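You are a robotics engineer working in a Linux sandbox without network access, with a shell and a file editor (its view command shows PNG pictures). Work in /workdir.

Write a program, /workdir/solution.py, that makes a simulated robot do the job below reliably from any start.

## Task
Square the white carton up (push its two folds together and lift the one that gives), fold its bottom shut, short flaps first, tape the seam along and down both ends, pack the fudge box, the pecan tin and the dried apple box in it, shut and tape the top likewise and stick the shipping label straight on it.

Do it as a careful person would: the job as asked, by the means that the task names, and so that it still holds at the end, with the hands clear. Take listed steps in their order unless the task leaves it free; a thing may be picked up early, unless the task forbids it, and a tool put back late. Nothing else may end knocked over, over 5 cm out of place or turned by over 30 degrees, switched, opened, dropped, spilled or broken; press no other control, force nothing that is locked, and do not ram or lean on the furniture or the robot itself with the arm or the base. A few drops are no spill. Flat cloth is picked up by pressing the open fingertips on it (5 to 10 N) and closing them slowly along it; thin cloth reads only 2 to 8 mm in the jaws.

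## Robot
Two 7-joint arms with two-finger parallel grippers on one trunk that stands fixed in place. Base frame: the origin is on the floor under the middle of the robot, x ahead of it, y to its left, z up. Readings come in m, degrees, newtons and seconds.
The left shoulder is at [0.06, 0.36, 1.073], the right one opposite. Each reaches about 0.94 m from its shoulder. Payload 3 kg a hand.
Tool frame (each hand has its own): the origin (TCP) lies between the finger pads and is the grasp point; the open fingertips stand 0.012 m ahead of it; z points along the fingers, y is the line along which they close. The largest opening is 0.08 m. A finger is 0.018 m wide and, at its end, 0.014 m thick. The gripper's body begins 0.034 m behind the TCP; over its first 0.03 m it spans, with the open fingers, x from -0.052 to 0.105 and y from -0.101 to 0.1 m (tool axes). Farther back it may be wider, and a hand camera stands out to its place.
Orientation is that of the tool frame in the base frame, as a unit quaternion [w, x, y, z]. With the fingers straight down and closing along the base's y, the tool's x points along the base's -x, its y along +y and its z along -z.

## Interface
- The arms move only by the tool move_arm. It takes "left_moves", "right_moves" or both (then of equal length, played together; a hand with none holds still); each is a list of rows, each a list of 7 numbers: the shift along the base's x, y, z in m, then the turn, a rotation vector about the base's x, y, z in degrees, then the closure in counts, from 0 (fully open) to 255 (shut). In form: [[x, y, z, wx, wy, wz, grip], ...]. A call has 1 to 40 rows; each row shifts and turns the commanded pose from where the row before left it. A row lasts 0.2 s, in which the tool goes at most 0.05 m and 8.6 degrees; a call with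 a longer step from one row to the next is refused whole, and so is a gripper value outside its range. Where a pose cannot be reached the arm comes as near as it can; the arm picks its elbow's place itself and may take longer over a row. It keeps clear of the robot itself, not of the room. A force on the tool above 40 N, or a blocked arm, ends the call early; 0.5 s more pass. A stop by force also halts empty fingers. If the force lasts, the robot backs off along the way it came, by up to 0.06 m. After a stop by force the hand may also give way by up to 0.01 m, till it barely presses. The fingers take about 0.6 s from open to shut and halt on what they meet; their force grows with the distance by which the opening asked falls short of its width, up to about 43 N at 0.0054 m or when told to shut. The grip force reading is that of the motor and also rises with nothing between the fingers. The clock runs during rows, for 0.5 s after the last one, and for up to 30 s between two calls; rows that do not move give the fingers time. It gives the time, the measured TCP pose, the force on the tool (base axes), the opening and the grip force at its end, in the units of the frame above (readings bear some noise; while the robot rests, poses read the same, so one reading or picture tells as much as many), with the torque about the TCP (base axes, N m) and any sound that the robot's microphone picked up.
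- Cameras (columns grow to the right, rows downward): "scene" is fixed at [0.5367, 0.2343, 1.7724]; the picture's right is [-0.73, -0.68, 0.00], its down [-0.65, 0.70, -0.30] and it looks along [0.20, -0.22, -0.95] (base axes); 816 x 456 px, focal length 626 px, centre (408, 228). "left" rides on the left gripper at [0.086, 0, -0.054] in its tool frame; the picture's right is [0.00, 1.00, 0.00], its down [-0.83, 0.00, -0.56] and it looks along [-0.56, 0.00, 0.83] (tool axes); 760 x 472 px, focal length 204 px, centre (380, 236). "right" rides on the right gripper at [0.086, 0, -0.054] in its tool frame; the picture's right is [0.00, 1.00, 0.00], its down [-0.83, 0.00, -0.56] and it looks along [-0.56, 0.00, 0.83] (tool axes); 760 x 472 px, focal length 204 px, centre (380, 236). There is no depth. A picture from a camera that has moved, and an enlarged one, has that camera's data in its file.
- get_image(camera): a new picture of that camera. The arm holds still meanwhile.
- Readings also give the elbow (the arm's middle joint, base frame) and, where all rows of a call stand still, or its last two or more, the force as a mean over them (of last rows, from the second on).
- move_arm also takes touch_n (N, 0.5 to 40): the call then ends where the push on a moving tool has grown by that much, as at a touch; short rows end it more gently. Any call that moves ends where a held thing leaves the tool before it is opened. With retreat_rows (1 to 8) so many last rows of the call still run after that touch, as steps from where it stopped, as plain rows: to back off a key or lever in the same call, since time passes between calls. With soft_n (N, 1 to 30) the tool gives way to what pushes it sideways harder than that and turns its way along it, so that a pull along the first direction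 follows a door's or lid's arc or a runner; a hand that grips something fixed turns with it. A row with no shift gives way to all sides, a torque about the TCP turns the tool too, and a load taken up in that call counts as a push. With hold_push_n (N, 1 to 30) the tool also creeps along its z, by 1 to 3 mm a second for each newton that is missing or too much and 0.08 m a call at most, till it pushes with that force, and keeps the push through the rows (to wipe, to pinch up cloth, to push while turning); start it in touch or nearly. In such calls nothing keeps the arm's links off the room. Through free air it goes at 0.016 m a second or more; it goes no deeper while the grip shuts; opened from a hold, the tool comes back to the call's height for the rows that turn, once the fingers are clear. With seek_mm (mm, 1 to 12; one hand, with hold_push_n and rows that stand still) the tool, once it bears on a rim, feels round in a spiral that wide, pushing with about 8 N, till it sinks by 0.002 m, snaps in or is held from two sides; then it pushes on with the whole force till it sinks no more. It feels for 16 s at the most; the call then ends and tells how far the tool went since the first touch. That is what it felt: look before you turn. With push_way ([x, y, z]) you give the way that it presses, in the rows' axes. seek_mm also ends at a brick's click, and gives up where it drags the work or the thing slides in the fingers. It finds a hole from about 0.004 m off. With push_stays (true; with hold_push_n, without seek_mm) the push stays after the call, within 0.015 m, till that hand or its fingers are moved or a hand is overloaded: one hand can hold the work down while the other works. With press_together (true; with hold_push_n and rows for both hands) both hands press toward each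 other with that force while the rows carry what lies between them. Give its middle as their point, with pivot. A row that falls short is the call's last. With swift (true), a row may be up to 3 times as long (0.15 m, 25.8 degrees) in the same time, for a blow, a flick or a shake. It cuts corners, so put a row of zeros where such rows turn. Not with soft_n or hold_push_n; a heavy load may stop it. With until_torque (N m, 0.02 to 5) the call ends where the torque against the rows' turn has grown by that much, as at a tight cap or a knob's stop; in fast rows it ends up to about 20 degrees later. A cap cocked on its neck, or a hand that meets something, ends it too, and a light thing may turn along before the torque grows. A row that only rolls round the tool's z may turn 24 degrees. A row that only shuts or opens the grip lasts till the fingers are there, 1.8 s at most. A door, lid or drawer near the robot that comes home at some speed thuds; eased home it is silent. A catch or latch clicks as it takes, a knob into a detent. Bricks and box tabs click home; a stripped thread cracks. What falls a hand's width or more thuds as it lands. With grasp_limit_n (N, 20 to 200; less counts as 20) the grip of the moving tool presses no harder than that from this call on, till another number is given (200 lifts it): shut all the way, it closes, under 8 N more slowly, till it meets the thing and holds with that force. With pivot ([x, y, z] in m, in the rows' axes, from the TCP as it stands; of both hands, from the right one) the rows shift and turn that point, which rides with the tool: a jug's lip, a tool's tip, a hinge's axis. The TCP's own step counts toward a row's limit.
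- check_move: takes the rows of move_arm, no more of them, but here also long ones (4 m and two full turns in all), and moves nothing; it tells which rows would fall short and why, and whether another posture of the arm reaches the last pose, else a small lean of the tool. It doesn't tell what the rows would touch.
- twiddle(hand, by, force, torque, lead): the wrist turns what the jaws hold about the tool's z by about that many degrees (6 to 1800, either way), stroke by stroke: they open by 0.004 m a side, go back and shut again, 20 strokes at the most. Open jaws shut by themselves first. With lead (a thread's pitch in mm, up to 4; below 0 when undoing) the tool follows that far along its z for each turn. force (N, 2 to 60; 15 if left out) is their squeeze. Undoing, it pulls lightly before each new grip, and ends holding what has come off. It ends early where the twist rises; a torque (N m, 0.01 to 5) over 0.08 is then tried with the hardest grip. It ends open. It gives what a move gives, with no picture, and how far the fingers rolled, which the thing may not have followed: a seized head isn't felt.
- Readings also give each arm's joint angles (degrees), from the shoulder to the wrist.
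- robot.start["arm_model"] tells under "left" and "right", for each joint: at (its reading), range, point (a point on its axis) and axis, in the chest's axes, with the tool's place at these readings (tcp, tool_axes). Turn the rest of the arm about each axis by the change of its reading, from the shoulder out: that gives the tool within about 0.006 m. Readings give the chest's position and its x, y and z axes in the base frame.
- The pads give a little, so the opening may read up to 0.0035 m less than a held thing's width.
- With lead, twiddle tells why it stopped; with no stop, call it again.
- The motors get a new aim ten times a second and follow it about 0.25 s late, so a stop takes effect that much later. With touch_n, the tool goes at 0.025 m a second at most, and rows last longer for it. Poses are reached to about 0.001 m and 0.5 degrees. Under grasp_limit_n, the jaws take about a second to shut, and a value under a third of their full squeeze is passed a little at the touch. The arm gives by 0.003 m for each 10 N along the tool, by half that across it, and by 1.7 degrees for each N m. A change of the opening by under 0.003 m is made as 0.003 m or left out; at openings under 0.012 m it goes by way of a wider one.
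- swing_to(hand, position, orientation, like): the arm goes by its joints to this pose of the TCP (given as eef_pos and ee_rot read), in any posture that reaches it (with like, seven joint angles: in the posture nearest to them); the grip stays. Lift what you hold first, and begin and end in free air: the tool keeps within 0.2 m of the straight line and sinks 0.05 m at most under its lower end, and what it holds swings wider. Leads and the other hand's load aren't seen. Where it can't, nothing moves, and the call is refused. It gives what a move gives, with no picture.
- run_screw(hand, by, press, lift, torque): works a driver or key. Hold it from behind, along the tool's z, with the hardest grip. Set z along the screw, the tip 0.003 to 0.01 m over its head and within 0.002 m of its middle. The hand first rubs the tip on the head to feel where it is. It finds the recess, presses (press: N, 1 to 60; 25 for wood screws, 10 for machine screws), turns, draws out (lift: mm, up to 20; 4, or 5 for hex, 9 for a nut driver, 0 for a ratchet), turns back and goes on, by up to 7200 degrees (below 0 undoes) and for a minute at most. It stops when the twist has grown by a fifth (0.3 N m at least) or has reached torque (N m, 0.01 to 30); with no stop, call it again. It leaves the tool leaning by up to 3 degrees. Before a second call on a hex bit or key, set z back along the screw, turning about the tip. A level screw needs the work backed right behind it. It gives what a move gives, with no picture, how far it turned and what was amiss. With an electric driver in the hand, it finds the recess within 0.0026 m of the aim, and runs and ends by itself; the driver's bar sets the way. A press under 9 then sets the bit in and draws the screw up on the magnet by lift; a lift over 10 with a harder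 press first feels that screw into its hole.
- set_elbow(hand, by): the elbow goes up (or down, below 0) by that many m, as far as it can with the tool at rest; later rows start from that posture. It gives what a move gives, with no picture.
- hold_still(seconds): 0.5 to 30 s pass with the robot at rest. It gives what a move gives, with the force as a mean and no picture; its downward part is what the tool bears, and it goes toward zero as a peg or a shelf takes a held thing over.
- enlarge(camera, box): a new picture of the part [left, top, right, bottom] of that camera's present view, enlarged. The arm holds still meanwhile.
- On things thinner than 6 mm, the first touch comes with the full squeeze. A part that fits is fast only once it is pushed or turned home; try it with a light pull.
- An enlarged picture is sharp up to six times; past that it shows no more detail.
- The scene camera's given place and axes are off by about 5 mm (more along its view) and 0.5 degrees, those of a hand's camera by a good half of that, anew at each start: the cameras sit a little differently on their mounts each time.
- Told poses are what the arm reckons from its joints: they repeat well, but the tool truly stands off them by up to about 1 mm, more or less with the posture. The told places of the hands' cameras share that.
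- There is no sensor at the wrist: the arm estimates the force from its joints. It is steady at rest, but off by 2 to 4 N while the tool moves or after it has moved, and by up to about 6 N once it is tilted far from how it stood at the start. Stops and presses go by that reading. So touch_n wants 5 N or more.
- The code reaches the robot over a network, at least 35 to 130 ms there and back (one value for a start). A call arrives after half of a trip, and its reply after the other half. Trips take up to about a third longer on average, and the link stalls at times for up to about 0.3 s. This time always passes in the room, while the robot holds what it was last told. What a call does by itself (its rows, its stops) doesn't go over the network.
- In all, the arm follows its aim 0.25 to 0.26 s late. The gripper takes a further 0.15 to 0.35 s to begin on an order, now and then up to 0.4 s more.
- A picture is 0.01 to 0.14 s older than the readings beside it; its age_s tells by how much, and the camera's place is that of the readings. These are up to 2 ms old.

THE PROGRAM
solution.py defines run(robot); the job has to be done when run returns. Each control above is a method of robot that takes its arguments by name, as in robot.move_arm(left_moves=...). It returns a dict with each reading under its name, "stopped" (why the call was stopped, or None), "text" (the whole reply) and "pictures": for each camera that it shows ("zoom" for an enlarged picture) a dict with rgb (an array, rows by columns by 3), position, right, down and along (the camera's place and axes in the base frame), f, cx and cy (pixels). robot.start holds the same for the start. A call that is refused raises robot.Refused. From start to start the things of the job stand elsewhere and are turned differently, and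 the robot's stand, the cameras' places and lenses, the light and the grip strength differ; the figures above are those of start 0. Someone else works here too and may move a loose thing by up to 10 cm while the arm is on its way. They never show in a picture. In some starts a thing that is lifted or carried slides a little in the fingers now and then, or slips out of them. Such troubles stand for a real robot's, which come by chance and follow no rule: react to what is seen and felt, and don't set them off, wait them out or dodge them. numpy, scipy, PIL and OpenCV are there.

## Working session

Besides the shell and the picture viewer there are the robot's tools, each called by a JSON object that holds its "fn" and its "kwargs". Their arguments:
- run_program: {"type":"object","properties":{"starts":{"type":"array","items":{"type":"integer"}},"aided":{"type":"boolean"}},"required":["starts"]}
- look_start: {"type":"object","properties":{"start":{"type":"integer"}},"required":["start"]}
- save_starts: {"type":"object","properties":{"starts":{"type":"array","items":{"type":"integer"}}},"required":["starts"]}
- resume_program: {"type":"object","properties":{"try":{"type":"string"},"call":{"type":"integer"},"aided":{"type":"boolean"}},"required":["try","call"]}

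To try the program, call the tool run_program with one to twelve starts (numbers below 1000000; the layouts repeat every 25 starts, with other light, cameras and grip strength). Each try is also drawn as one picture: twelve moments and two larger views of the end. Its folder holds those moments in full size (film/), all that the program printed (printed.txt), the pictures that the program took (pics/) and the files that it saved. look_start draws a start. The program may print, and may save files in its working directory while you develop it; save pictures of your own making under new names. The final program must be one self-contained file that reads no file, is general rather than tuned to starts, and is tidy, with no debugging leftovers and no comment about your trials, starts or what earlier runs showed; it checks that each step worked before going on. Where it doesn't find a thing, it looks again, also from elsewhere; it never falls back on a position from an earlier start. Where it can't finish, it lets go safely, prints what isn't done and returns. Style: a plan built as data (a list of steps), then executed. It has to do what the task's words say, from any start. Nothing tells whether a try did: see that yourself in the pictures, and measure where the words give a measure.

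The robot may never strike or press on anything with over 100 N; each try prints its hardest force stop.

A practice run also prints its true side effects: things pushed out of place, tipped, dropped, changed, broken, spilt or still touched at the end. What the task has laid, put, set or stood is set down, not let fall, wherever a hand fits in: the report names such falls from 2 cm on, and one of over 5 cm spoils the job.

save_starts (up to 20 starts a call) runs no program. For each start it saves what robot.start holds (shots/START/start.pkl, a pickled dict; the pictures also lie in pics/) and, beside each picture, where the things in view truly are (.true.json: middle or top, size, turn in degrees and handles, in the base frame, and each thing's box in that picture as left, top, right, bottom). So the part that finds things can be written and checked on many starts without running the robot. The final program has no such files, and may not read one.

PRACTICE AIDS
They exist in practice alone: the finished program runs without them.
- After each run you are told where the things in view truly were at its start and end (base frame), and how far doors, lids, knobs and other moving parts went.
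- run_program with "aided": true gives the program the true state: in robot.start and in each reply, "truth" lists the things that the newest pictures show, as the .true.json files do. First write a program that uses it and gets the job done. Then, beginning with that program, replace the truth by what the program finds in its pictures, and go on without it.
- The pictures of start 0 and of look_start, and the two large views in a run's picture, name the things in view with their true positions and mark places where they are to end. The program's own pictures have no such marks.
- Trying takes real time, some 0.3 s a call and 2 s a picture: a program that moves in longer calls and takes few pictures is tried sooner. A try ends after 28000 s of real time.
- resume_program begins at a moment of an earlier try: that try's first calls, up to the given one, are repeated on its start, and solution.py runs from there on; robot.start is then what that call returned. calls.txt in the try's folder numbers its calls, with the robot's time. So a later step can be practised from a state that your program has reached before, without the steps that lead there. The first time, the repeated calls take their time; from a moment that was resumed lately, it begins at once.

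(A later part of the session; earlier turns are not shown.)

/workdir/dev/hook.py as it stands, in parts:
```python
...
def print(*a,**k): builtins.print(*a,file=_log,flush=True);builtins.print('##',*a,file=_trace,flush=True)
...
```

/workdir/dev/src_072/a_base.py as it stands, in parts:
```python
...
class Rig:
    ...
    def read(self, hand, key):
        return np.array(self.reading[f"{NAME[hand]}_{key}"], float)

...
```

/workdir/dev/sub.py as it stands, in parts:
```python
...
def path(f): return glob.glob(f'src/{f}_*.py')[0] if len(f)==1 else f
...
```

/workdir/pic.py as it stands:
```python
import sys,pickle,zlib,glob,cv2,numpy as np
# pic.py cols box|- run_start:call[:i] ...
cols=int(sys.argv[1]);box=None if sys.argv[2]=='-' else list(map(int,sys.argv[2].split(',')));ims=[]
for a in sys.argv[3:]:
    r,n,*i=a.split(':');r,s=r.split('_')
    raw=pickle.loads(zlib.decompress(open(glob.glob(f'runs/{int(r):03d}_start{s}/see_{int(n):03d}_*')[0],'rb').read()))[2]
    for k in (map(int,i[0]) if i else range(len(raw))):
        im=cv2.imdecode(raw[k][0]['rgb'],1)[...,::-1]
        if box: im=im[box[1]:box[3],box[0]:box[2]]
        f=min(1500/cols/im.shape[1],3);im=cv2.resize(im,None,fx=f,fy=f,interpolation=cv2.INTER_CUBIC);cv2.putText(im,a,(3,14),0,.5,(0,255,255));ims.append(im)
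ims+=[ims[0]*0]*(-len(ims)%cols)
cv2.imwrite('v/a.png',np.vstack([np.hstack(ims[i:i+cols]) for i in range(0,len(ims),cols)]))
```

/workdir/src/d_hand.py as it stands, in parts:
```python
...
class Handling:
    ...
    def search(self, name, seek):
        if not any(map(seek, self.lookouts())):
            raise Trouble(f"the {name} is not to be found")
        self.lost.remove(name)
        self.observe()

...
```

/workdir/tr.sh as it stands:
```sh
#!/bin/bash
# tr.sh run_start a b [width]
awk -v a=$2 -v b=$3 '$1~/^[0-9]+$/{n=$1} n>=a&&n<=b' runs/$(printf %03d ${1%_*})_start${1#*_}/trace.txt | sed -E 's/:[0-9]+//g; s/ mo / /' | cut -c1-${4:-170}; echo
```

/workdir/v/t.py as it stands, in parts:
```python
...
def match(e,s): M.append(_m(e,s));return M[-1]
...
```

```bash
cd /workdir && sed -n 1936,1941p solution.py | cut -c1-150; for x in "73_156 475 499" "73_154 425 448" "73_159 342 365"; do ./tr.sh $x 230 | grep -v "feel" ; echo; done; grep -c "not stuck" runs/06[5-9]*/log.txt | grep -v ":0"; grep "roll_tape.*stop" runs/06[5-9]*/log.txt | cut -c1-200
```

```text
        y = ys[self.feel(place, [at(y, -0.002, level) for y in ys], Y, 5.5)] - 0.0025
        rig.move(place, {LEFT: [at(y, -0.045, level)], RIGHT: [backing(carton, -0.04)]}, 0.005)
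        slants = sweep(level, 28, 7)[1:]
        rig.move(place, {LEFT: [at(y + max(0, 0.02 * sin(47 - slant)), -0.045, slant) for slant in slants],
                         RIGHT: [backing(carton, np.interp(slant, (35, 55), (-0.025, -0.04))) for slant in slants]}, 0.013, 3.6)
        rig.move(place, {LEFT: [at(0.17, -0.045, 28)], RIGHT: [backing(carton, -0.025, 0.025)]}, 0.008)
475 990s roll_tape<tape_half |l p[704 481 328] w22.0 F[0 2 -3] q[-26 13 4 115 86 58 -75] |r p[663 98 118] w29.7 F[1 0 17] q[0 56 40 90 44 29 70] 
476 992s roll_tape<tape_half |l p[644 304 283] w22.0 F[-1 2 -2] q[-13 1 17 135 146 31 -103] |r p[663 98 118] w29.7 F[1 1 15] q[0 56 40 90 44 29 70] 
486 1007s roll_tape<tape_half |l p[638 418 264] w22.0 F[-1 -1 4] q[-20 3 9 137 129 42 -93] |r p[663 98 118] w29.7 F[1 0 16] q[0 56 40 90 44 29 70] 
487 1010s roll_tape<tape_half |r p[665 56 93] w69.8 F[2 -0 2] q[-5 57 40 93 42 32 66] 
488 1015s roll_tape<tape_half |l p[629 475 217] w22.0 F[-1 1 -2] q[-26 12 4 138 126 56 -87] 
489 1017s roll_tape<tape_half |l p[627 505 163] w22.0 F[-1 1 -2] q[-33 24 4 134 122 72 -79] 
496 1026s roll_tape<tape_half |l p[627 499 124] w25.5 F[-2 16 9] q[-33 31 4 132 125 76 -82] |r p[667 52 65] w69.8 F[2 -9 4] q[-4 60 40 91 42 31 64] 
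497 1029s roll_tape<tape_half |l p[630 464 203] w22.0 F[-0 0 -0] q[-25 13 5 138 131 55 -94] |r p[668 45 65] w69.8 F[2 1 -0] q[-5 60 39 91 42 31 64] 
##    ! 497 1029s roll_tape<tape_half |l p[630 464 203] w22.0 F[-0 0 -0] q[-25 13 5 138 131 55 -94] |r p[668 45 65] w69.8 F[2 1 -0] q[-5 60 39 91 42 31 64] stopped in row 9 (left hand): the force on the tool passed its limit at 41
##    TROUBLE 497 Trouble('a move was stopped (stopped in row 9 (left hand): the force on the tool passed its limit at 41 N (the readings are from after the stop); the commanded pose is now the measured one)')
## Could not tape the other half of the top: a move was stopped (stopped in row 9 (left hand): the force on the tool passed its limit at 41 N (the readings are from after the stop); the commanded pose is now the measured one).
498 1030s let_go |l p[629 467 202] w22.0 F[-1 2 -2] q[-25 13 5 138 131 55 -95] 
499 1035s carry<set_down |l p[694 711 80] w22.0 F[-0 0 -4] q[-26 47 -8 90 53 42 77] 


425 856s roll_tape<tape_half |r p[669 -7 92] w69.7 F[-1 -0 3] q[8 45 17 98 70 42 51] 
426 860s roll_tape<tape_half |l p[673 418 217] w22.0 F[-2 -0 -5] q[5 17 -20 132 129 59 -83] 
427 862s roll_tape<tape_half |l p[673 447 164] w22.0 F[-1 -0 -4] q[-0 29 -21 129 130 77 -73] 
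437 876s roll_tape<tape_half |l p[672 435 124] w26.3 F[-2 13 2] q[-1 35 -18 128 134 82 -75] |r p[670 -12 64] w69.7 F[-0 -8 6] q[7 49 17 96 71 41 49] 
438 880s roll_tape<tape_half |l p[673 306 255] w33.1 F[-2 1 8] q[24 9 -18 127 152 24 -122] |r p[669 -9 79] w69.7 F[-1 -4 4] q[7 47 18 97 71 42 50] 
439 882s roll_tape<tape_half |l p[675 355 254] w33.4 F[-2 -3 6] q[20 9 -20 128 142 27 -116] |r p[668 -28 79] w69.7 F[-1 2 2] q[6 46 17 99 70 43 49] 
440 883s roll_tape<tape_half |l p[675 421 256] w22.0 F[-2 0 -5] q[14 10 -22 129 129 34 -103] |r p[668 -34 164] w69.7 F[-2 1 3] q[5 35 17 103 68 46 56] 
441 888s carry<set_down |l p[767 484 82] w22.0 F[-2 1 -4] q[13 46 -23 99 75 23 100] 
442 890s lower<set_down |l p[766 483 40] w22.0 F[-2 -1 -1] q[10 51 -19 96 81 21 94] 
443 892s set_down<tape_half |l p[767 483 39] w60.0 F[-1 0 0] q[10 51 -20 96 80 21 95] 
444 893s set_down<tape_half |l p[766 483 147] w60.0 F[-2 -0 -1] q[17 39 -29 102 68 27 107] 
445 896s travel<go_home |l p[725 374 302] w80.0 F[-0 1 2] q[-6 34 -15 85 66 96 54] |r p[604 -126 301] w79.7 F[-2 3 3] q[-7 10 16 122 74 66 53] 
446 899s sw go_home<observe |l p[725 376 300] w80.0 F[0 -1 2] q[-49 41 43 88 38 78 66] 
##     carton 448 [ 0.673  0.12  -2.811] [93 90 90 90 90]  err [2 2 -0 -1 -0 -1 0 0] [0.62 0.01 0.01] 
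##    TROUBLE 448 Trouble('the tape has not stuck')
## Could not tape the other half of the top: the tape has not stuck.


344 713s roll_tape<tape_half |l p[653 373 268] w22.0 F[-2 1 -2] q[-17 5 12 135 130 39 -94] |r p[658 49 118] w30.2 F[1 1 22] q[-0 48 34 98 59 31 59] 
345 716s roll_tape<tape_half |r p[658 6 91] w70.2 F[1 1 2] q[-4 49 33 100 57 34 56] 
346 721s roll_tape<tape_half |l p[646 429 220] w22.0 F[-3 2 -8] q[-23 12 7 136 128 55 -88] 
347 723s roll_tape<tape_half |l p[646 459 163] w22.0 F[-2 1 -8] q[-28 25 5 133 125 71 -80] 
354 733s roll_tape<tape_half |l p[645 451 120] w22.0 F[-3 8 -9] q[-28 31 5 131 126 73 -84] |r p[658 3 62] w70.2 F[1 -5 2] q[-4 53 33 98 57 34 54] 
355 737s roll_tape<tape_half |l p[651 328 250] w22.0 F[1 6 -6] q[-7 6 10 130 157 22 -132] |r p[658 4 77] w70.2 F[0 -5 3] q[-4 51 33 99 57 34 55] 
356 739s roll_tape<tape_half |l p[649 370 248] w22.0 F[-3 0 -7] q[-9 6 8 131 148 23 -125] |r p[657 -16 77] w70.2 F[0 -0 2] q[-6 50 33 101 57 35 54] 
357 740s roll_tape<tape_half |l p[649 432 254] w22.0 F[-3 -1 -9] q[-15 6 5 133 131 31 -109] |r p[658 -22 161] w70.2 F[1 0 1] q[-8 39 34 105 57 40 60] 
358 745s carry<set_down |l p[690 564 80] w22.0 F[-1 -0 -8] q[-14 36 -4 110 64 24 81] 
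359 747s lower<set_down |l p[690 564 37] w22.0 F[0 1 -6] q[-16 42 -1 107 69 22 74] 
360 748s set_down<tape_half |l p[690 564 37] w60.0 F[1 0 -2] q[-16 42 -1 107 69 22 74] 
361 750s set_down<tape_half |l p[690 563 146] w60.0 F[-1 -1 -2] q[-12 28 -8 113 58 28 88] 
362 753s travel<go_home |l p[714 387 301] w80.0 F[-6 2 -4] q[-21 33 4 88 57 91 56] |r p[594 -116 299] w80.0 F[0 -1 2] q[-26 11 38 124 72 61 54] 
363 755s sw go_home<observe |l p[715 385 300] w80.0 F[-5 2 -3] q[-50 40 43 90 38 79 64] 
##     carton 365 [ 0.657  0.132 -0.256] [93 53 53 89 89]  err [-0 -1 -0 -0 0 1 1 2] [0.62 0.01 0.  ] 
##    TROUBLE 365 Trouble('the tape has not stuck')
## Could not tape one half of the top: the tape has not stuck.


runs/067_start111/log.txt:12
runs/067_start121/log.txt:8
```

```bash
cd /workdir && for x in "73_156 490 495" "73_154 428 436" "73_159 332 353" "73_153 464 476"; do ./tr.sh $x 130 | cut -d'|' -f1,2 | sed 's/q\[.*//' ; echo; done
```

```text
490 1018s feel<roll_tape |l p[626 505 163] w22.0 F[-0 3 -2] 
491 1019s feel<roll_tape |l p[627 503 164] w22.0 F[-1 4 -3] 
492 1021s feel<roll_tape |l p[627 500 164] w22.0 F[-1 4 -1] 
493 1022s feel<roll_tape |l p[627 500 164] w22.0 F[-2 6 -1] 
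494 1023s feel<roll_tape |l p[627 498 164] w22.0 F[-1 8 0] 
495 1024s feel<roll_tape |l p[627 496 165] w22.0 F[-2 10 2] 


428 864s feel<roll_tape |l p[673 446 164] w22.0 F[-1 -0 -4] 
429 865s feel<roll_tape |l p[673 445 164] w22.0 F[-1 0 -4] 
430 866s feel<roll_tape |l p[673 443 164] w22.0 F[-1 0 -4] 
431 867s feel<roll_tape |l p[673 441 165] w22.0 F[-1 0 -5] 
432 868s feel<roll_tape |l p[672 440 165] w22.0 F[-1 2 -4] 
433 870s feel<roll_tape |l p[672 438 164] w22.0 F[-1 4 -2] 
434 871s feel<roll_tape |l p[672 436 166] w22.0 F[-1 4 -2] 
435 872s feel<roll_tape |l p[672 435 165] w22.0 F[-1 5 -1] 
436 874s feel<roll_tape |l p[672 434 166] w22.0 F[-2 7 -0] 


332 692s carry<roll_tape |l p[733 462 185] w22.0 F[-6 2 -10] 
333 693s roll_tape<tape_half |l p[729 455 220] w22.0 F[-4 3 -9] 
334 696s sw roll_tape<tape_half |l p[722 432 329] w22.0 F[-5 2 -11] 
335 697s roll_tape<tape_half |l p[722 432 328] w22.0 F[-4 2 -11] 
336 699s roll_tape<tape_half |l p[653 259 284] w22.0 F[-3 1 -8] 
337 701s feel<roll_tape |l p[653 259 279] w22.0 F[-2 1 -8] 
338 702s feel<roll_tape |l p[653 259 276] w22.0 F[-1 1 -8] 
339 703s feel<roll_tape |l p[652 259 275] w22.0 F[-1 1 -8] 
340 705s feel<roll_tape |l p[653 259 272] w22.0 F[-1 1 -8] 
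341 706s feel<roll_tape |l p[652 259 271] w22.0 F[-1 1 -8] 
342 707s feel<roll_tape |l p[653 258 269] w22.0 F[-1 1 -4] 
343 708s feel<roll_tape |l p[652 259 268] w22.0 F[-2 2 -2] 
344 713s roll_tape<tape_half |l p[653 373 268] w22.0 F[-2 1 -2] 
345 716s roll_tape<tape_half |r p[658 6 91] w70.2 F[1 1 2] 
346 721s roll_tape<tape_half |l p[646 429 220] w22.0 F[-3 2 -8] 
347 723s roll_tape<tape_half |l p[646 459 163] w22.0 F[-2 1 -8] 
348 724s feel<roll_tape |l p[646 459 163] w22.0 F[-2 1 -9] 
349 726s feel<roll_tape |l p[646 457 163] w22.0 F[-2 2 -9] 
350 727s feel<roll_tape |l p[646 455 163] w22.0 F[-2 2 -9] 
351 728s feel<roll_tape |l p[645 454 163] w22.0 F[-3 4 -8] 
352 729s feel<roll_tape |l p[645 453 164] w22.0 F[-3 6 -8] 
353 731s feel<roll_tape |l p[645 452 164] w22.0 F[-3 9 -7] 


464 928s roll_tape<tape_half |l p[653 442 165] w22.1 F[-1 1 -5] 
465 930s feel<roll_tape |l p[652 443 166] w22.1 F[-0 2 -6] 
466 932s feel<roll_tape |l p[652 440 166] w22.1 F[-1 2 -7] 
467 933s feel<roll_tape |l p[652 438 166] w22.1 F[-1 3 -5] 
468 934s feel<roll_tape |l p[652 436 166] w22.1 F[-0 3 -3] 
469 935s feel<roll_tape |l p[652 435 166] w22.1 F[-0 5 -3] 
470 936s feel<roll_tape |l p[652 433 166] w22.1 F[0 4 -4] 
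471 937s feel<roll_tape |l p[652 431 167] w22.1 F[-0 6 -3] 
472 938s feel<roll_tape |l p[652 429 167] w22.1 F[-0 5 -2] 
473 940s feel<roll_tape |l p[652 428 167] w22.1 F[-0 8 -3] 
474 942s roll_tape<tape_half |l p[652 430 125] w25.8 F[-0 16 7] 
475 946s roll_tape<tape_half |l p[647 301 255] w32.1 F[1 5 13] 
476 948s roll_tape<tape_half |l p[649 350 254] w32.8 F[0 0 9] 
```

```bash
cd /workdir && python3 pic.py 3 180,60,580,380 73_154:448:0 73_159:365:0 73_153:484:0 73_162:368:0 73_156:507:0 73_161:416:0 2>&1 | tail -3; ls runs/073_start156 runs/073_start161 | grep "see_\(50\|41\)"
```

```text
    raw=pickle.loads(zlib.decompress(open(glob.glob(f'runs/{int(r):03d}_start{s}/see_{int(n):03d}_*')[0],'rb').read()))[2]
                                          ~~~~~~~~~~~~~~~~~~~~~~~~~~~~~~~~~~~~~~~~~~~~~~~~~~~~~~~~~~~^^^
IndexError: list index out of range
see_502_tape.pk
```

```bash
cd /workdir && python3 pic.py 2 180,60,580,380 73_154:448:0 73_159:365:0 73_153:484:0 73_162:368:0; for s in 153 154 156 159 161 162; do echo == $s; awk '/^18 /,/^22 /' runs/073_start$s/log.txt | cut -c1-110 | grep -v "^Could\|tape gun"; done
```

```text
== 153
18 tape one half of the top @370 752s
    carton 373 [0.619 0.13  2.25 ] [90 76 78 90 90] [0.52 0.01 0.  ]
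    carton 377 [0.62 0.13 2.25] [90 90 90 90 90] [0.51 0.01 0.  ]
    carton 421 [0.62  0.123 2.055] [91 90 90 90 90]  err [0 0 0 -1 -0 -0 0 0] [0.6  0.01 0.  ] 
19 turn the carton round again @421 846s
    carton 428 [ 0.631  0.122 88.972] [91 90 90 90 90]  err [0 1 0 -0 -1 -17 0 0] [0.6 0.  0. ] 
    carton 436 [  0.639   0.12  175.896] [91 90 90 90 90]  err [0 0 0 -0 -1 -0 0 0] [0.62 0.01 0.  ] 
20 tape the other half of the top @436 874s
    carton 441 [ 0.639  0.12  -4.104] [91 90 90 90 90]  err [-0 -0 0 -0 -0 -0 0 0] [0.62 0.01 0.  ] 
    carton 484 [ 0.639  0.114 -4.359] [91 90 90 90 90]  err [-0 1 0 -0 -0 -0 0 0] [0.62 0.01 0.  ] 
   TROUBLE 484 Trouble('the tape has not stuck')
    carton 490 [ 0.639  0.114 -4.359] [91 90 90 90 90]  err [-0 0 0 -0 -0 -0 0 0] [0.64 0.01 0.  ] 
20 tape the other half of the top @490 966s
    carton 495 [ 0.639  0.114 -4.359] [91 90 90 90 90]  err [-1 1 0 -0 -0 -0 0 0] [0.61 0.01 0.  ] 
    carton 537 [ 0.637  0.113 -4.359] [91 90 90 90 90]  err [0 0 0 -1 -1 -2 0 0] [0.63 0.01 0.  ] 
21 lay the label on the lid @537 1051s
    see 539 label feeder [-1 1 0]  
    carton 556 [ 0.637  0.112 -4.359] [91 90 90 90 90]  err [-0 1 0 -1 8 -1 2 2] [0.64 0.01 0.  ] 
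22 press the label down @556 1099s
== 154
18 tape one half of the top @327 669s
    carton 330 [ 0.683  0.128 -1.5  ] [92 76 78 90 90] [0.61 0.01 0.  ]
    carton 334 [ 0.684  0.127 -1.125] [92 90 90 90 90] [0.59 0.01 0.01]
    carton 375 [ 0.681  0.124 -1.798] [93 90 90 90 90]  err [2 2 1 -1 -0 -1 0 0] [0.66 0.01 0.01] 
19 turn the carton round again @375 760s
    carton 382 [ 0.693  0.127 90.256] [93 90 90 90 90]  err [2 -1 -0 -1 -0 -1 0 0] [0.63 0.   0.  ] 
    carton 389 [  0.706   0.128 177.189] [93 90 90 90 90]  err [-1 -1 1 -1 -0 -1 0 0] [0.66 0.01 0.  ] 
20 tape the other half of the top @389 792s
    carton 399 [ 0.671  0.124 -2.311] [93 90 90 90 90]  err [0 2 1 -1 -1 -1 0 0] [0.62 0.01 0.01] 
    carton 404 [ 0.671  0.124 -2.311] [93 90 90 90 90]  err [3 2 0 -1 -0 -0 0 0] [0.54 0.01 0.  ] 
    carton 448 [ 0.673  0.12  -2.811] [93 90 90 90 90]  err [2 2 -0 -1 -0 -1 0 0] [0.62 0.01 0.01] 
   TROUBLE 448 Trouble('the tape has not stuck')
    carton 454 [ 0.673  0.12  -2.811] [93 90 90 90 90]  err [2 2 -0 -1 -0 -3 0 0] [0.63 0.01 0.01] 
20 tape the other half of the top @454 903s
    carton 459 [ 0.673  0.12  -2.811] [93 90 90 90 90]  err [2 3 0 -1 -0 -3 0 0] [0.54 0.01 0.  ] 
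    carton 501 [ 0.672  0.119 -3.08 ] [93 90 90 90 90]  err [2 2 -0 -1 -0 -3 0 0] [0.63 0.01 0.01] 
21 lay the label on the lid @501 993s
    see 503 label feeder [-1 0 1]  
    carton 520 [ 0.672  0.118 -3.066] [93 90 90 90 90]  err [2 2 -0 -1 2 -1 0 0] [0.64 0.01 0.  ] 
22 press the label down @520 1042s
== 156
18 tape one half of the top @380 798s
    carton 383 [0.664 0.191 4.25 ] [92 75 75 90 90] [0.55 0.01 0.  ]
    carton 387 [0.665 0.191 4.25 ] [92 90 90 90 90] [0.53 0.01 0.  ]
    carton 430 [0.663 0.19  3.576] [93 90 90 90 90]  err [1 1 0 -1 -0 -2 0 0] [0.63 0.01 0.01] 
19 turn the carton round again @430 887s
    carton 440 [ 0.68   0.195 96.143] [93 90 90 90 90]  err [-0 -1 -1 1 -0 -1 0 0] [0.62 0.   0.  ] 
    carton 449 [  0.69    0.196 183.321] [93 90 90 90 90]  err [-2 -0 0 0 -0 -1 0 0] [0.66 0.01 0.  ] 
20 tape the other half of the top @449 948s
    carton 459 [0.655 0.185 2.301] [93 90 90 90 90]  err [1 1 1 -0 -0 -1 0 0] [0.6  0.01 0.  ] 
    carton 464 [0.655 0.185 2.301] [93 90 90 90 90]  err [2 -0 0 -0 -0 -0 0 0] [0.49 0.01 0.  ] 
   ! 497 1029s mo roll_tape:1939<tape_half:1952 |l p[630 464 203] w22.0 F[-0 0 -0] q[-25 13 5 138 131 55 -94] 
   TROUBLE 497 Trouble('a move was stopped (stopped in row 9 (left hand): the force on the tool passed its lim
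    carton 512 [0.655 0.175 1.79 ] [93 90 90 90 90]  err [1 -0 0 -0 -1 -1 0 0] [0.6  0.01 0.  ] 
20 tape the other half of the top @512 1054s
    carton 517 [0.655 0.175 1.79 ] [93 90 90 90 90]  err [2 1 0 -0 -0 -3 0 0] [0.49 0.01 0.  ] 
    carton 562 [0.656 0.17  2.055] [93 90 90 90 90]  err [1 0 0 -0 -0 -3 0 0] [0.6  0.01 0.  ] 
21 lay the label on the lid @562 1144s
    see 564 label feeder [-3 -1 1]  
    carton 581 [0.656 0.168 2.045] [93 90 90 90 90]  err [1 1 -0 -0 1 -3 0 0] [0.6  0.01 0.  ] 
22 press the label down @581 1191s
== 159
18 tape one half of the top @317 664s
    carton 320 [ 0.658  0.138 -0.375] [92 77 78 92 91] [0.59 0.01 0.  ]
    carton 324 [ 0.658  0.138 -0.375] [92 85 90 90 90] [0.57 0.01 0.  ]
    carton 365 [ 0.657  0.132 -0.256] [93 53 53 89 89]  err [-0 -1 -0 -0 0 1 1 2] [0.62 0.01 0.  ] 
   TROUBLE 365 Trouble('the tape has not stuck')
    carton 371 [ 0.657  0.132 -0.256] [93 53 53 89 89]  err [-0 -0 -0 -0 0 1 1 2] [0.63 0.01 0.  ] 
18 tape one half of the top @371 759s
    carton 374 [ 0.657  0.133 -0.375] [92 78 78 90 91] [0.58 0.01 0.  ]
    carton 378 [ 0.658  0.134 -0.375] [92 90 90 90 90] [0.57 0.01 0.  ]
    carton 422 [ 0.657  0.129 -0.514] [93 90 90 90 90]  err [-0 0 0 -1 -0 -0 0 0] [0.64 0.01 0.  ] 
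19 turn the carton round again @422 854s
    carton 429 [ 0.666  0.127 89.488] [93 90 90 90 90]  err [0 0 -0 -1 -0 -0 0 0] [0.63 0.01 0.  ] 
    carton 436 [  0.671   0.127 175.896] [93 90 90 90 90]  err [0 0 -0 -1 -0 -1 0 0] [0.65 0.01 0.  ] 
20 tape the other half of the top @436 884s
    carton 441 [ 0.671  0.127 -4.104] [93 90 90 90 90]  err [-0 1 -0 -1 -2 -0 0 0] [0.62 0.01 0.  ] 
    carton 481 [ 0.67   0.123 -5.125] [93 90 90 90 90]  err [-0 -0 0 -1 -1 -0 0 0] [0.65 0.01 0.  ] 
21 lay the label on the lid @481 970s
    see 483 label feeder [-1 2 1]  
    carton 500 [ 0.669  0.122 -5.38 ] [93 90 90 90 90]  err [1 1 1 -1 7 -0 0 2] [0.65 0.01 0.  ] 
22 press the label down @500 1019s
== 161
18 tape one half of the top @366 756s
    carton 369 [ 0.69   0.095 -0.938] [92 76 78 90 90] [0.52 0.   0.  ]
    carton 373 [ 0.692  0.096 -0.188] [92 90 90 90 90] [0.5  0.01 0.  ]
   ! 406 832s mo roll_tape:1939<tape_half:1952 |l p[684 300 258] w22.2 F[-2 -3 -4] q[46 13 -40 126 153 26 -113
   TROUBLE 406 Trouble('a move was stopped (stopped in row 16 (left hand): the force on the tool passed its li
    carton 421 [ 0.69   0.085 -1.023] [93 90 90 90 90]  err [1 1 0 -0 -0 -0 0 0] [0.61 0.01 0.  ] 
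18 tape one half of the top @421 857s
    carton 426 [ 0.69   0.085 -1.023] [93 90 90 90 90]  err [1 1 0 -0 -0 -3 0 0] [0.5  0.01 0.  ] 
    carton 470 [ 0.69   0.083 -1.023] [93 90 90 90 90]  err [1 1 0 -0 -0 -3 0 0] [0.61 0.01 0.  ] 
19 turn the carton round again @470 951s
    carton 477 [ 0.702  0.084 89.744] [93 90 90 90 90]  err [0 -0 0 -0 -0 -15 1 0] [0.58 0.   0.  ] 
    carton 484 [  0.72    0.083 176.934] [93 90 90 90 90]  err [-1 0 -0 -0 -0 -1 1 0] [0.68 0.01 0.  ] 
20 tape the other half of the top @484 981s
    carton 494 [0.69  0.095 0.   ] [93 90 90 90 90]  err [1 1 0 -0 -0 -1 1 0] [0.6  0.01 0.01] 
    carton 499 [ 0.69   0.095 -0.257] [93 90 90 90 90]  err [2 1 0 -0 -0 -0 0 0] [0.5  0.01 0.  ] 
    carton 543 [ 0.69   0.091 -0.256] [93 90 90 90 90]  err [1 0 0 -0 -0 -1 0 0] [0.6  0.01 0.  ] 
21 lay the label on the lid @543 1092s
    see 545 label feeder [-1 1 0]  
    carton 562 [ 0.69   0.091 -0.256] [93 90 90 90 90]  err [1 0 -0 -0 7 -1 0 3] [0.6  0.01 0.  ] 
22 press the label down @562 1140s
== 162
18 tape one half of the top @316 640s
    carton 319 [ 0.663  0.074 -6.312] [93 78 78 91 90] [0.58 0.01 0.  ]
    carton 323 [ 0.661  0.074 -7.062] [93 88 90 90 90] [0.55 0.01 0.  ]
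    carton 368 [ 0.665  0.068 -6.934] [93 53 53 89 89]  err [1 1 -0 -1 -0 1 1 1] [0.65 0.01 0.  ] 
   TROUBLE 368 Trouble('the tape has not stuck')
    carton 374 [ 0.665  0.068 -6.934] [93 53 53 89 89]  err [1 1 -0 -1 -0 1 1 1] [0.65 0.01 0.  ] 
18 tape one half of the top @374 739s
    carton 377 [ 0.664  0.07  -7.438] [92 78 78 90 90] [0.6  0.01 0.  ]
    carton 381 [ 0.663  0.071 -7.438] [92 86 88 90 90] [0.57 0.01 0.  ]
   ! 415 813s mo roll_tape:1939<tape_half:1952 |l p[686 338 215] w22.6 F[-1 -3 -1] q[0 16 -5 130 134 49 -94] |
   TROUBLE 415 Trouble('a move was stopped (stopped in row 10 (left hand): the force on the tool passed its li
    carton 430 [ 0.665  0.058 -9.252] [93 90 90 90 90]  err [-0 2 -0 -1 -0 -2 0 0] [0.66 0.01 0.  ] 
18 tape one half of the top @430 837s
    carton 435 [ 0.665  0.058 -9.252] [93 90 90 90 90]  err [-1 2 -0 -1 -1 -0 0 0] [0.59 0.01 0.  ] 
    carton 479 [ 0.665  0.055 -9.547] [93 90 90 90 90]  err [-0 1 -0 -1 -0 -0 0 0] [0.66 0.01 0.  ] 
19 turn the carton round again @479 928s
    carton 486 [ 0.675  0.055 84.875] [93 90 90 90 90]  err [1 1 -0 0 -0 -14 0 0] [0.63 0.   0.  ] 
    carton 493 [  0.684   0.055 172.304] [93 90 90 90 90]  err [-0 -1 0 -1 -0 -1 0 0] [0.67 0.01 0.  ] 
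20 tape the other half of the top @493 956s
    carton 503 [ 0.662  0.076 -7.189] [93 90 90 90 90]  err [0 0 0 -1 -0 -1 0 0] [0.64 0.01 0.  ] 
    carton 508 [ 0.662  0.076 -7.189] [93 90 90 90 90]  err [-0 1 -1 -1 -0 -0 0 0] [0.57 0.01 0.  ] 
    carton 551 [ 0.662  0.073 -8.239] [93 90 90 90 90]  err [-0 1 0 -1 -0 -0 0 0] [0.64 0.01 0.  ] 
21 lay the label on the lid @551 1061s
    see 553 label feeder [-0 0 0]  
    carton 570 [ 0.661  0.072 -8.202] [93 90 90 90 90]  err [1 1 0 -1 7 -0 1 0] [0.64 0.01 0.  ] 
22 press the label down @570 1110s
```

View /workdir/v/a.png

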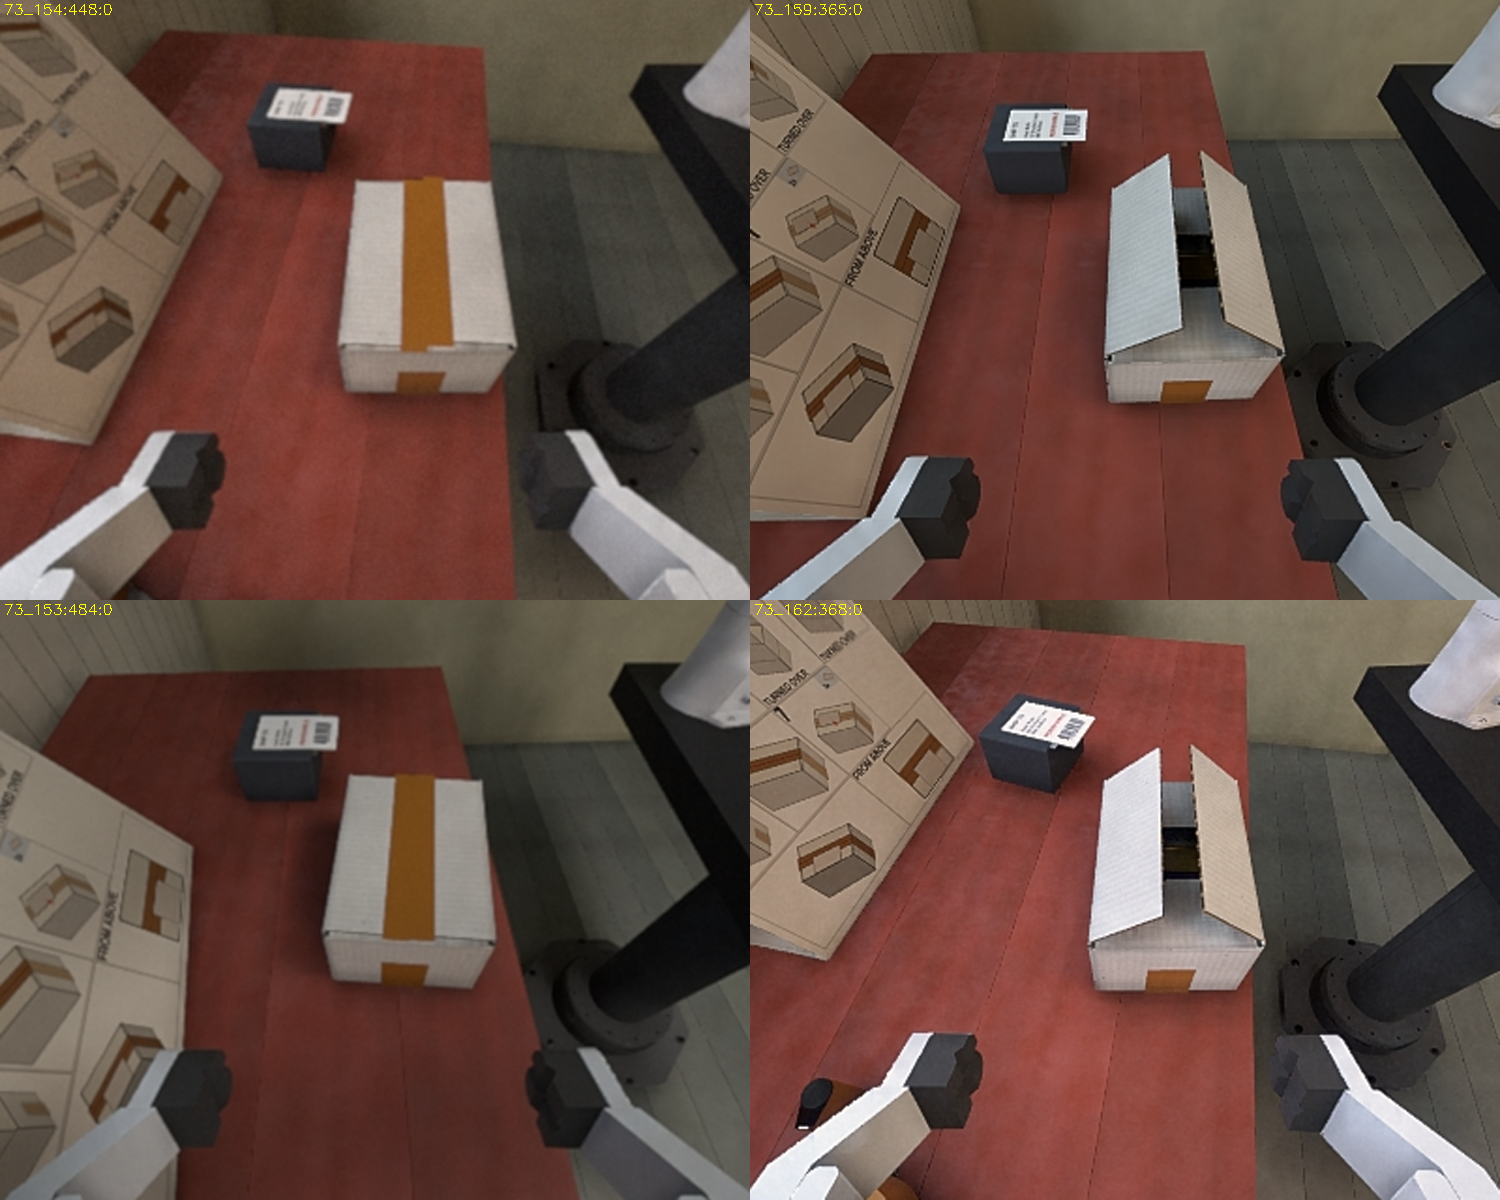

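```bash
cd /workdir && cat > v/passes.py <<'E'
import glob,re,os
for d in sorted(sum((glob.glob(f'runs/{r}_*') for r in os.environ['R'].split()),[])):
    if not os.path.exists(d+'/trace.txt'): continue
    txt=open(d+'/trace.txt').read()
    for part in re.split(r'\n## (?=\d+ )',txt):
        if not re.match(r'\d+ tape',part) or 'feel' not in part: continue
        if os.environ.get('TOP') and int(part.split()[0])<15: continue
        L=part.split('\n');see=[l for l in L if 'see' in l and 'tape gun' in l]
        P=lambda l:re.search(r'\|l p\[(\S+) (\S+) (\S+)\] w(\S+) F\[(\S+) (\S+) (\S+)\] q\[(.*?)\]',l).groups()
        i=[k for k,l in enumerate(L) if ' feel' in l];g=[k for k in range(1,len(i)) if i[k]>i[k-1]+1]
        if not g: continue
        a,b=i[:g[0]],i[g[0]:];car=[l for l in L[:i[0]] if 'carton' in l and '[' in l][-1]
        tk=[l for l in L if ' take' in l]
        t0,t1,t2,w0,w1,w2,c=[P(L[k]) for k in(a[0],a[-1],a[-1]+1,b[0],b[-1],b[-1]+1,b[-1]+2)]
        print(d[6:8]+'_'+d.split('start')[1],part.split()[0].rjust(2),'see',see[0].split('gun')[1].split(']')[0].ljust(10),'z',P(tk[1])[2],'top n',len(a),'z',t1[2],'dF',int(t1[6])-int(t0[6]),int(t2[6])-int(t0[6]),'w',t2[3],'| wall n',str(len(b)).rjust(2),'dF',int(w1[5])-int(w0[5]),int(w1[6])-int(w0[6]),'->',int(w2[5])-int(w0[5]),int(w2[6])-int(w0[6]),'w',w2[3],c[3],'q',w0[7],'TROUBLE'*('TROUBLE' in part))
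E
TOP=1 R="069 073" python3 - < v/passes.py
```

```text
69_124 18 see  [-1 -1 -1 z 35 top n 7 z 266 dF 6 6 w 21.9 | wall n  7 dF 7 -1 -> 8 0 w 22.0 22.1 q -80 47 59 129 112 41 -95 
69_124 20 see  [-0 -1 -0 z 34 top n 7 z 266 dF 5 6 w 21.9 | wall n  8 dF 5 0 -> 8 1 w 22.0 22.1 q -54 30 32 131 120 61 -85 
69_128 18 see  [-1 1 0   z 35 top n 9 z 265 dF 9 6 w 21.9 | wall n  8 dF 5 3 -> 8 3 w 22.1 22.3 q -147 -38 126 139 141 94 -64 
69_128 20 see  [-1 0 0   z 35 top n 9 z 264 dF 7 5 w 21.9 | wall n  7 dF 8 1 -> 9 1 w 22.1 22.2 q -26 25 5 132 124 71 -80 
69_130 18 see  [-2 -1 0  z 34 top n 8 z 267 dF 7 5 w 22.0 | wall n  6 dF 7 1 -> 7 1 w 22.0 22.2 q 23 33 -43 134 140 85 -68 
69_130 20 see  [-2 1 0   z 36 top n 8 z 266 dF 7 5 w 22.0 | wall n  7 dF 7 -1 -> 7 -1 w 22.0 22.2 q -28 30 10 123 123 66 -78 
69_131 18 see  [-2 1 0   z 36 top n 9 z 264 dF 6 6 w 22.1 | wall n  7 dF 6 2 -> 8 2 w 22.1 22.4 q -32 24 3 135 124 72 -80 
69_131 20 see  [-0 2 1   z 36 top n 8 z 266 dF 6 6 w 22.1 | wall n  7 dF 7 2 -> 6 0 w 22.1 22.7 q -32 26 3 131 121 72 -78 
69_132 18 see  [-0 -1 0  z 35 top n 9 z 264 dF 6 4 w 22.0 | wall n  5 dF 6 3 -> 9 3 w 22.0 22.0 q 32 37 -57 144 143 95 -65 
69_132 20 see  [-0 0 1   z 36 top n 7 z 268 dF 6 4 w 21.3 | wall n  6 dF 7 -1 -> 2 -2 w 22.0 21.7 q -6 24 -22 138 129 80 -77 TROUBLE
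69_133 18 see  [0 0 0    z 34 top n 8 z 264 dF 7 6 w 21.8 | wall n  7 dF 6 0 -> 5 0 w 22.0 22.0 q -81 55 64 124 110 34 -97 
69_133 20 see  [-0 0 -0  z 35 top n 9 z 263 dF 7 6 w 21.8 | wall n  8 dF 6 1 -> 8 -1 w 22.0 22.0 q -50 32 29 125 115 60 -81 
69_134 18 see  [-2 -1 -0 z 35 top n 9 z 264 dF 7 7 w 21.8 | wall n 10 dF 7 2 -> 8 1 w 22.0 22.3 q 22 33 -43 134 140 85 -68 
69_134 20 see  [-1 -1 -0 z 35 top n 9 z 264 dF 7 7 w 21.8 | wall n  9 dF 7 1 -> 8 0 w 22.0 22.1 q -28 27 7 129 123 69 -79 
69_136 18 see  [-1 1 1   z 35 top n 8 z 266 dF 8 6 w 21.8 | wall n  7 dF 5 2 -> 6 2 w 22.1 22.1 q 35 38 -48 133 148 85 -64 
69_136 20 see  [-1 -2 -1 z 34 top n 8 z 266 dF 8 4 w 21.8 | wall n  7 dF 7 -1 -> 8 0 w 22.1 22.1 q 25 37 -39 126 143 81 -65 
69_139 18 see  [-1 -0 -1 z 35 top n 8 z 265 dF 5 6 w 22.1 | wall n  8 dF 7 -1 -> 7 1 w 22.3 22.8 q -142 -38 125 141 145 92 -65 
69_145 18 see  [-2 1 0   z 35 top n 8 z 266 dF 6 6 w 22.0 | wall n  7 dF 7 3 -> 9 1 w 22.0 22.2 q -116 79 73 124 33 27 -46 
69_145 20 see  [-2 2 -0  z 36 top n 9 z 265 dF 7 8 w 22.0 | wall n  7 dF 6 2 -> 8 2 w 22.0 22.2 q -111 75 71 120 40 31 -49 
69_148 18 see  [-1 -1 -1 z 35 top n 9 z 264 dF 6 6 w 22.0 | wall n  8 dF 6 1 -> 7 1 w 22.0 22.0 q 24 33 -39 133 141 82 -68 
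69_148 20 see  [-1 -1 -0 z 34 top n 9 z 264 dF 5 5 w 22.0 | wall n  7 dF 6 0 -> 9 1 w 22.0 22.0 q 18 27 -31 137 144 78 -75 
73_151 18 see  [-1 0 -0  z 34 top n 9 z 265 dF 7 6 w 21.9 | wall n  9 dF 7 3 -> 9 2 w 21.9 22.1 q -45 29 23 128 120 63 -82 
73_151 20 see  [-0 -1 -0 z 35 top n 9 z 264 dF 9 8 w 21.9 | wall n  8 dF 7 1 -> 8 -2 w 21.9 21.9 q -45 34 25 121 116 60 -80 
73_152 18 see  [-1 0 0   z 35 top n 8 z 266 dF 7 6 w 21.8 | wall n  7 dF 6 2 -> 4 -1 w 22.1 22.4 q -76 37 47 129 103 54 -83 
73_152 20 see  [-1 -0 -0 z 36 top n 8 z 266 dF 7 7 w 21.8 | wall n  7 dF 6 2 -> 9 1 w 22.1 22.4 q -59 35 33 123 104 60 -77 
73_153 18 see  [-1 -0 0  z 34 top n 7 z 267 dF 5 3 w 21.8 | wall n  8 dF 6 1 -> 7 0 w 22.1 22.3 q -146 -35 124 144 140 94 -67 
73_153 20 see  [-1 1 0   z 37 top n 9 z 266 dF 6 6 w 21.8 | wall n  9 dF 6 3 -> 14 13 w 25.8 32.1 q -72 40 52 128 108 49 -87 TROUBLE
73_153 20 see  [-2 1 0   z 38 top n 8 z 266 dF 7 6 w 21.8 | wall n  6 dF 6 1 -> 7 0 w 22.1 22.1 q -27 26 6 131 121 71 -78 
73_154 18 see  [-2 2 0   z 33 top n 8 z 265 dF 6 5 w 22.0 | wall n  7 dF 7 1 -> 5 1 w 22.8 22.7 q -1 29 -20 128 131 77 -73 
73_154 20 see  [-2 2 0   z 36 top n 9 z 265 dF 7 6 w 22.0 | wall n  9 dF 7 4 -> 13 6 w 26.3 33.1 q -0 29 -21 129 130 78 -73 TROUBLE
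73_154 20 see  [-2 2 0   z 36 top n 9 z 265 dF 7 7 w 22.1 | wall n  7 dF 6 2 -> 6 1 w 22.5 22.5 q 1 29 -22 128 130 78 -72 
73_155 18 see  [-1 -1 -0 z 35 top n 8 z 266 dF 6 7 w 21.9 | wall n  7 dF 8 1 -> 7 2 w 21.9 22.1 q 18 32 -39 133 138 84 -69 
73_155 20 see  [-1 -1 -0 z 35 top n 9 z 264 dF 7 7 w 21.9 | wall n  8 dF 7 0 -> 8 1 w 21.9 22.1 q 26 40 -46 127 141 87 -62 
73_156 18 see  [-2 -1 -0 z 35 top n 10 z 263 dF 9 8 w 22.0 | wall n  5 dF 6 0 -> 7 -1 w 22.0 22.0 q -33 25 4 133 123 72 -80 
73_156 20 see  [-1 -0 -0 z 36 top n 9 z 265 dF 8 5 w 22.0 | wall n  6 dF 7 4 -> 13 11 w 25.5 22.0 q -33 24 4 134 123 72 -80 TROUBLE
73_156 20 see  [-2 -1 -1 z 35 top n 9 z 264 dF 6 4 w 22.0 | wall n  8 dF 8 2 -> 8 0 w 22.0 22.2 q -31 25 4 133 123 72 -80 
73_157 18 see  [-1 -1 -1 z 35 top n 8 z 266 dF 6 6 w 22.0 | wall n  7 dF 6 2 -> 5 3 w 22.0 22.3 q -26 23 -4 137 122 76 -79 
73_157 20 see  [-1 -1 0  z 36 top n 9 z 265 dF 8 7 w 22.0 | wall n  8 dF 6 1 -> 8 2 w 22.0 22.3 q -73 40 48 125 104 51 -83 
73_158 18 see  [-1 1 0   z 35 top n 9 z 264 dF 8 6 w 22.0 | wall n  8 dF 4 1 -> 8 2 w 22.0 22.4 q 22 34 -43 134 138 87 -67 
73_158 20 see  [-0 1 0   z 36 top n 9 z 264 dF 7 6 w 22.0 | wall n  7 dF 6 4 -> 7 3 w 22.0 22.0 q -39 28 17 128 120 66 -80 
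73_159 18 see  [-2 0 0   z 34 top n 7 z 268 dF 6 6 w 22.0 | wall n  6 dF 8 2 -> 7 0 w 22.0 22.0 q -28 25 5 133 125 71 -80 TROUBLE
73_159 18 see  [-1 -0 0  z 35 top n 9 z 265 dF 8 8 w 22.0 | wall n  8 dF 6 2 -> 7 3 w 22.0 22.0 q -78 44 57 130 113 45 -94 
73_159 20 see  [-1 -1 -1 z 37 top n 8 z 268 dF 6 4 w 22.0 | wall n  7 dF 7 3 -> 6 2 w 22.0 22.0 q -64 40 46 123 110 51 -84 
73_160 18 see  [-1 0 -0  z 34 top n 9 z 265 dF 8 6 w 21.8 | wall n  9 dF 6 0 -> 5 -1 w 22.1 22.1 q 33 32 -49 142 149 85 -68 
73_160 20 see  [-1 1 0   z 35 top n 9 z 264 dF 8 7 w 21.8 | wall n 10 dF 7 2 -> 7 1 w 22.1 22.1 q 28 33 -46 137 144 85 -68 
73_161 18 see  [-2 1 0   z 35 top n 8 z 266 dF 6 8 w 22.0 | wall n  7 dF 5 1 -> 10 9 w 26.0 22.2 q 19 31 -35 132 141 80 -70 TROUBLE
73_161 18 see  [-1 1 0   z 34 top n 8 z 266 dF 6 7 w 22.0 | wall n  6 dF 7 0 -> 10 0 w 22.0 22.2 q 28 35 -43 131 144 82 -66 
73_161 20 see  [-2 -0 -0 z 35 top n 9 z 265 dF 6 4 w 22.0 | wall n  7 dF 8 1 -> 8 3 w 22.0 22.2 q 33 38 -48 133 146 85 -64 
73_162 18 see  [-1 -2 -1 z 34 top n 9 z 264 dF 7 7 w 21.8 | wall n  8 dF 6 2 -> 6 1 w 21.8 22.2 q -25 28 10 126 124 67 -79 TROUBLE
73_162 18 see  [-1 -0 -0 z 35 top n 8 z 266 dF 8 8 w 21.8 | wall n  9 dF 5 4 -> 14 11 w 25.4 22.6 q -12 29 -4 126 126 72 -75 TROUBLE
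73_162 18 see  [-1 -1 -1 z 35 top n 9 z 264 dF 6 7 w 21.8 | wall n  8 dF 7 2 -> 10 1 w 21.8 22.2 q -11 30 -3 123 125 71 -75 
73_162 20 see  [-2 0 -0  z 36 top n 9 z 264 dF 9 6 w 21.8 | wall n  7 dF 6 2 -> 9 2 w 21.8 22.2 q -0 30 -16 125 128 76 -72 
```

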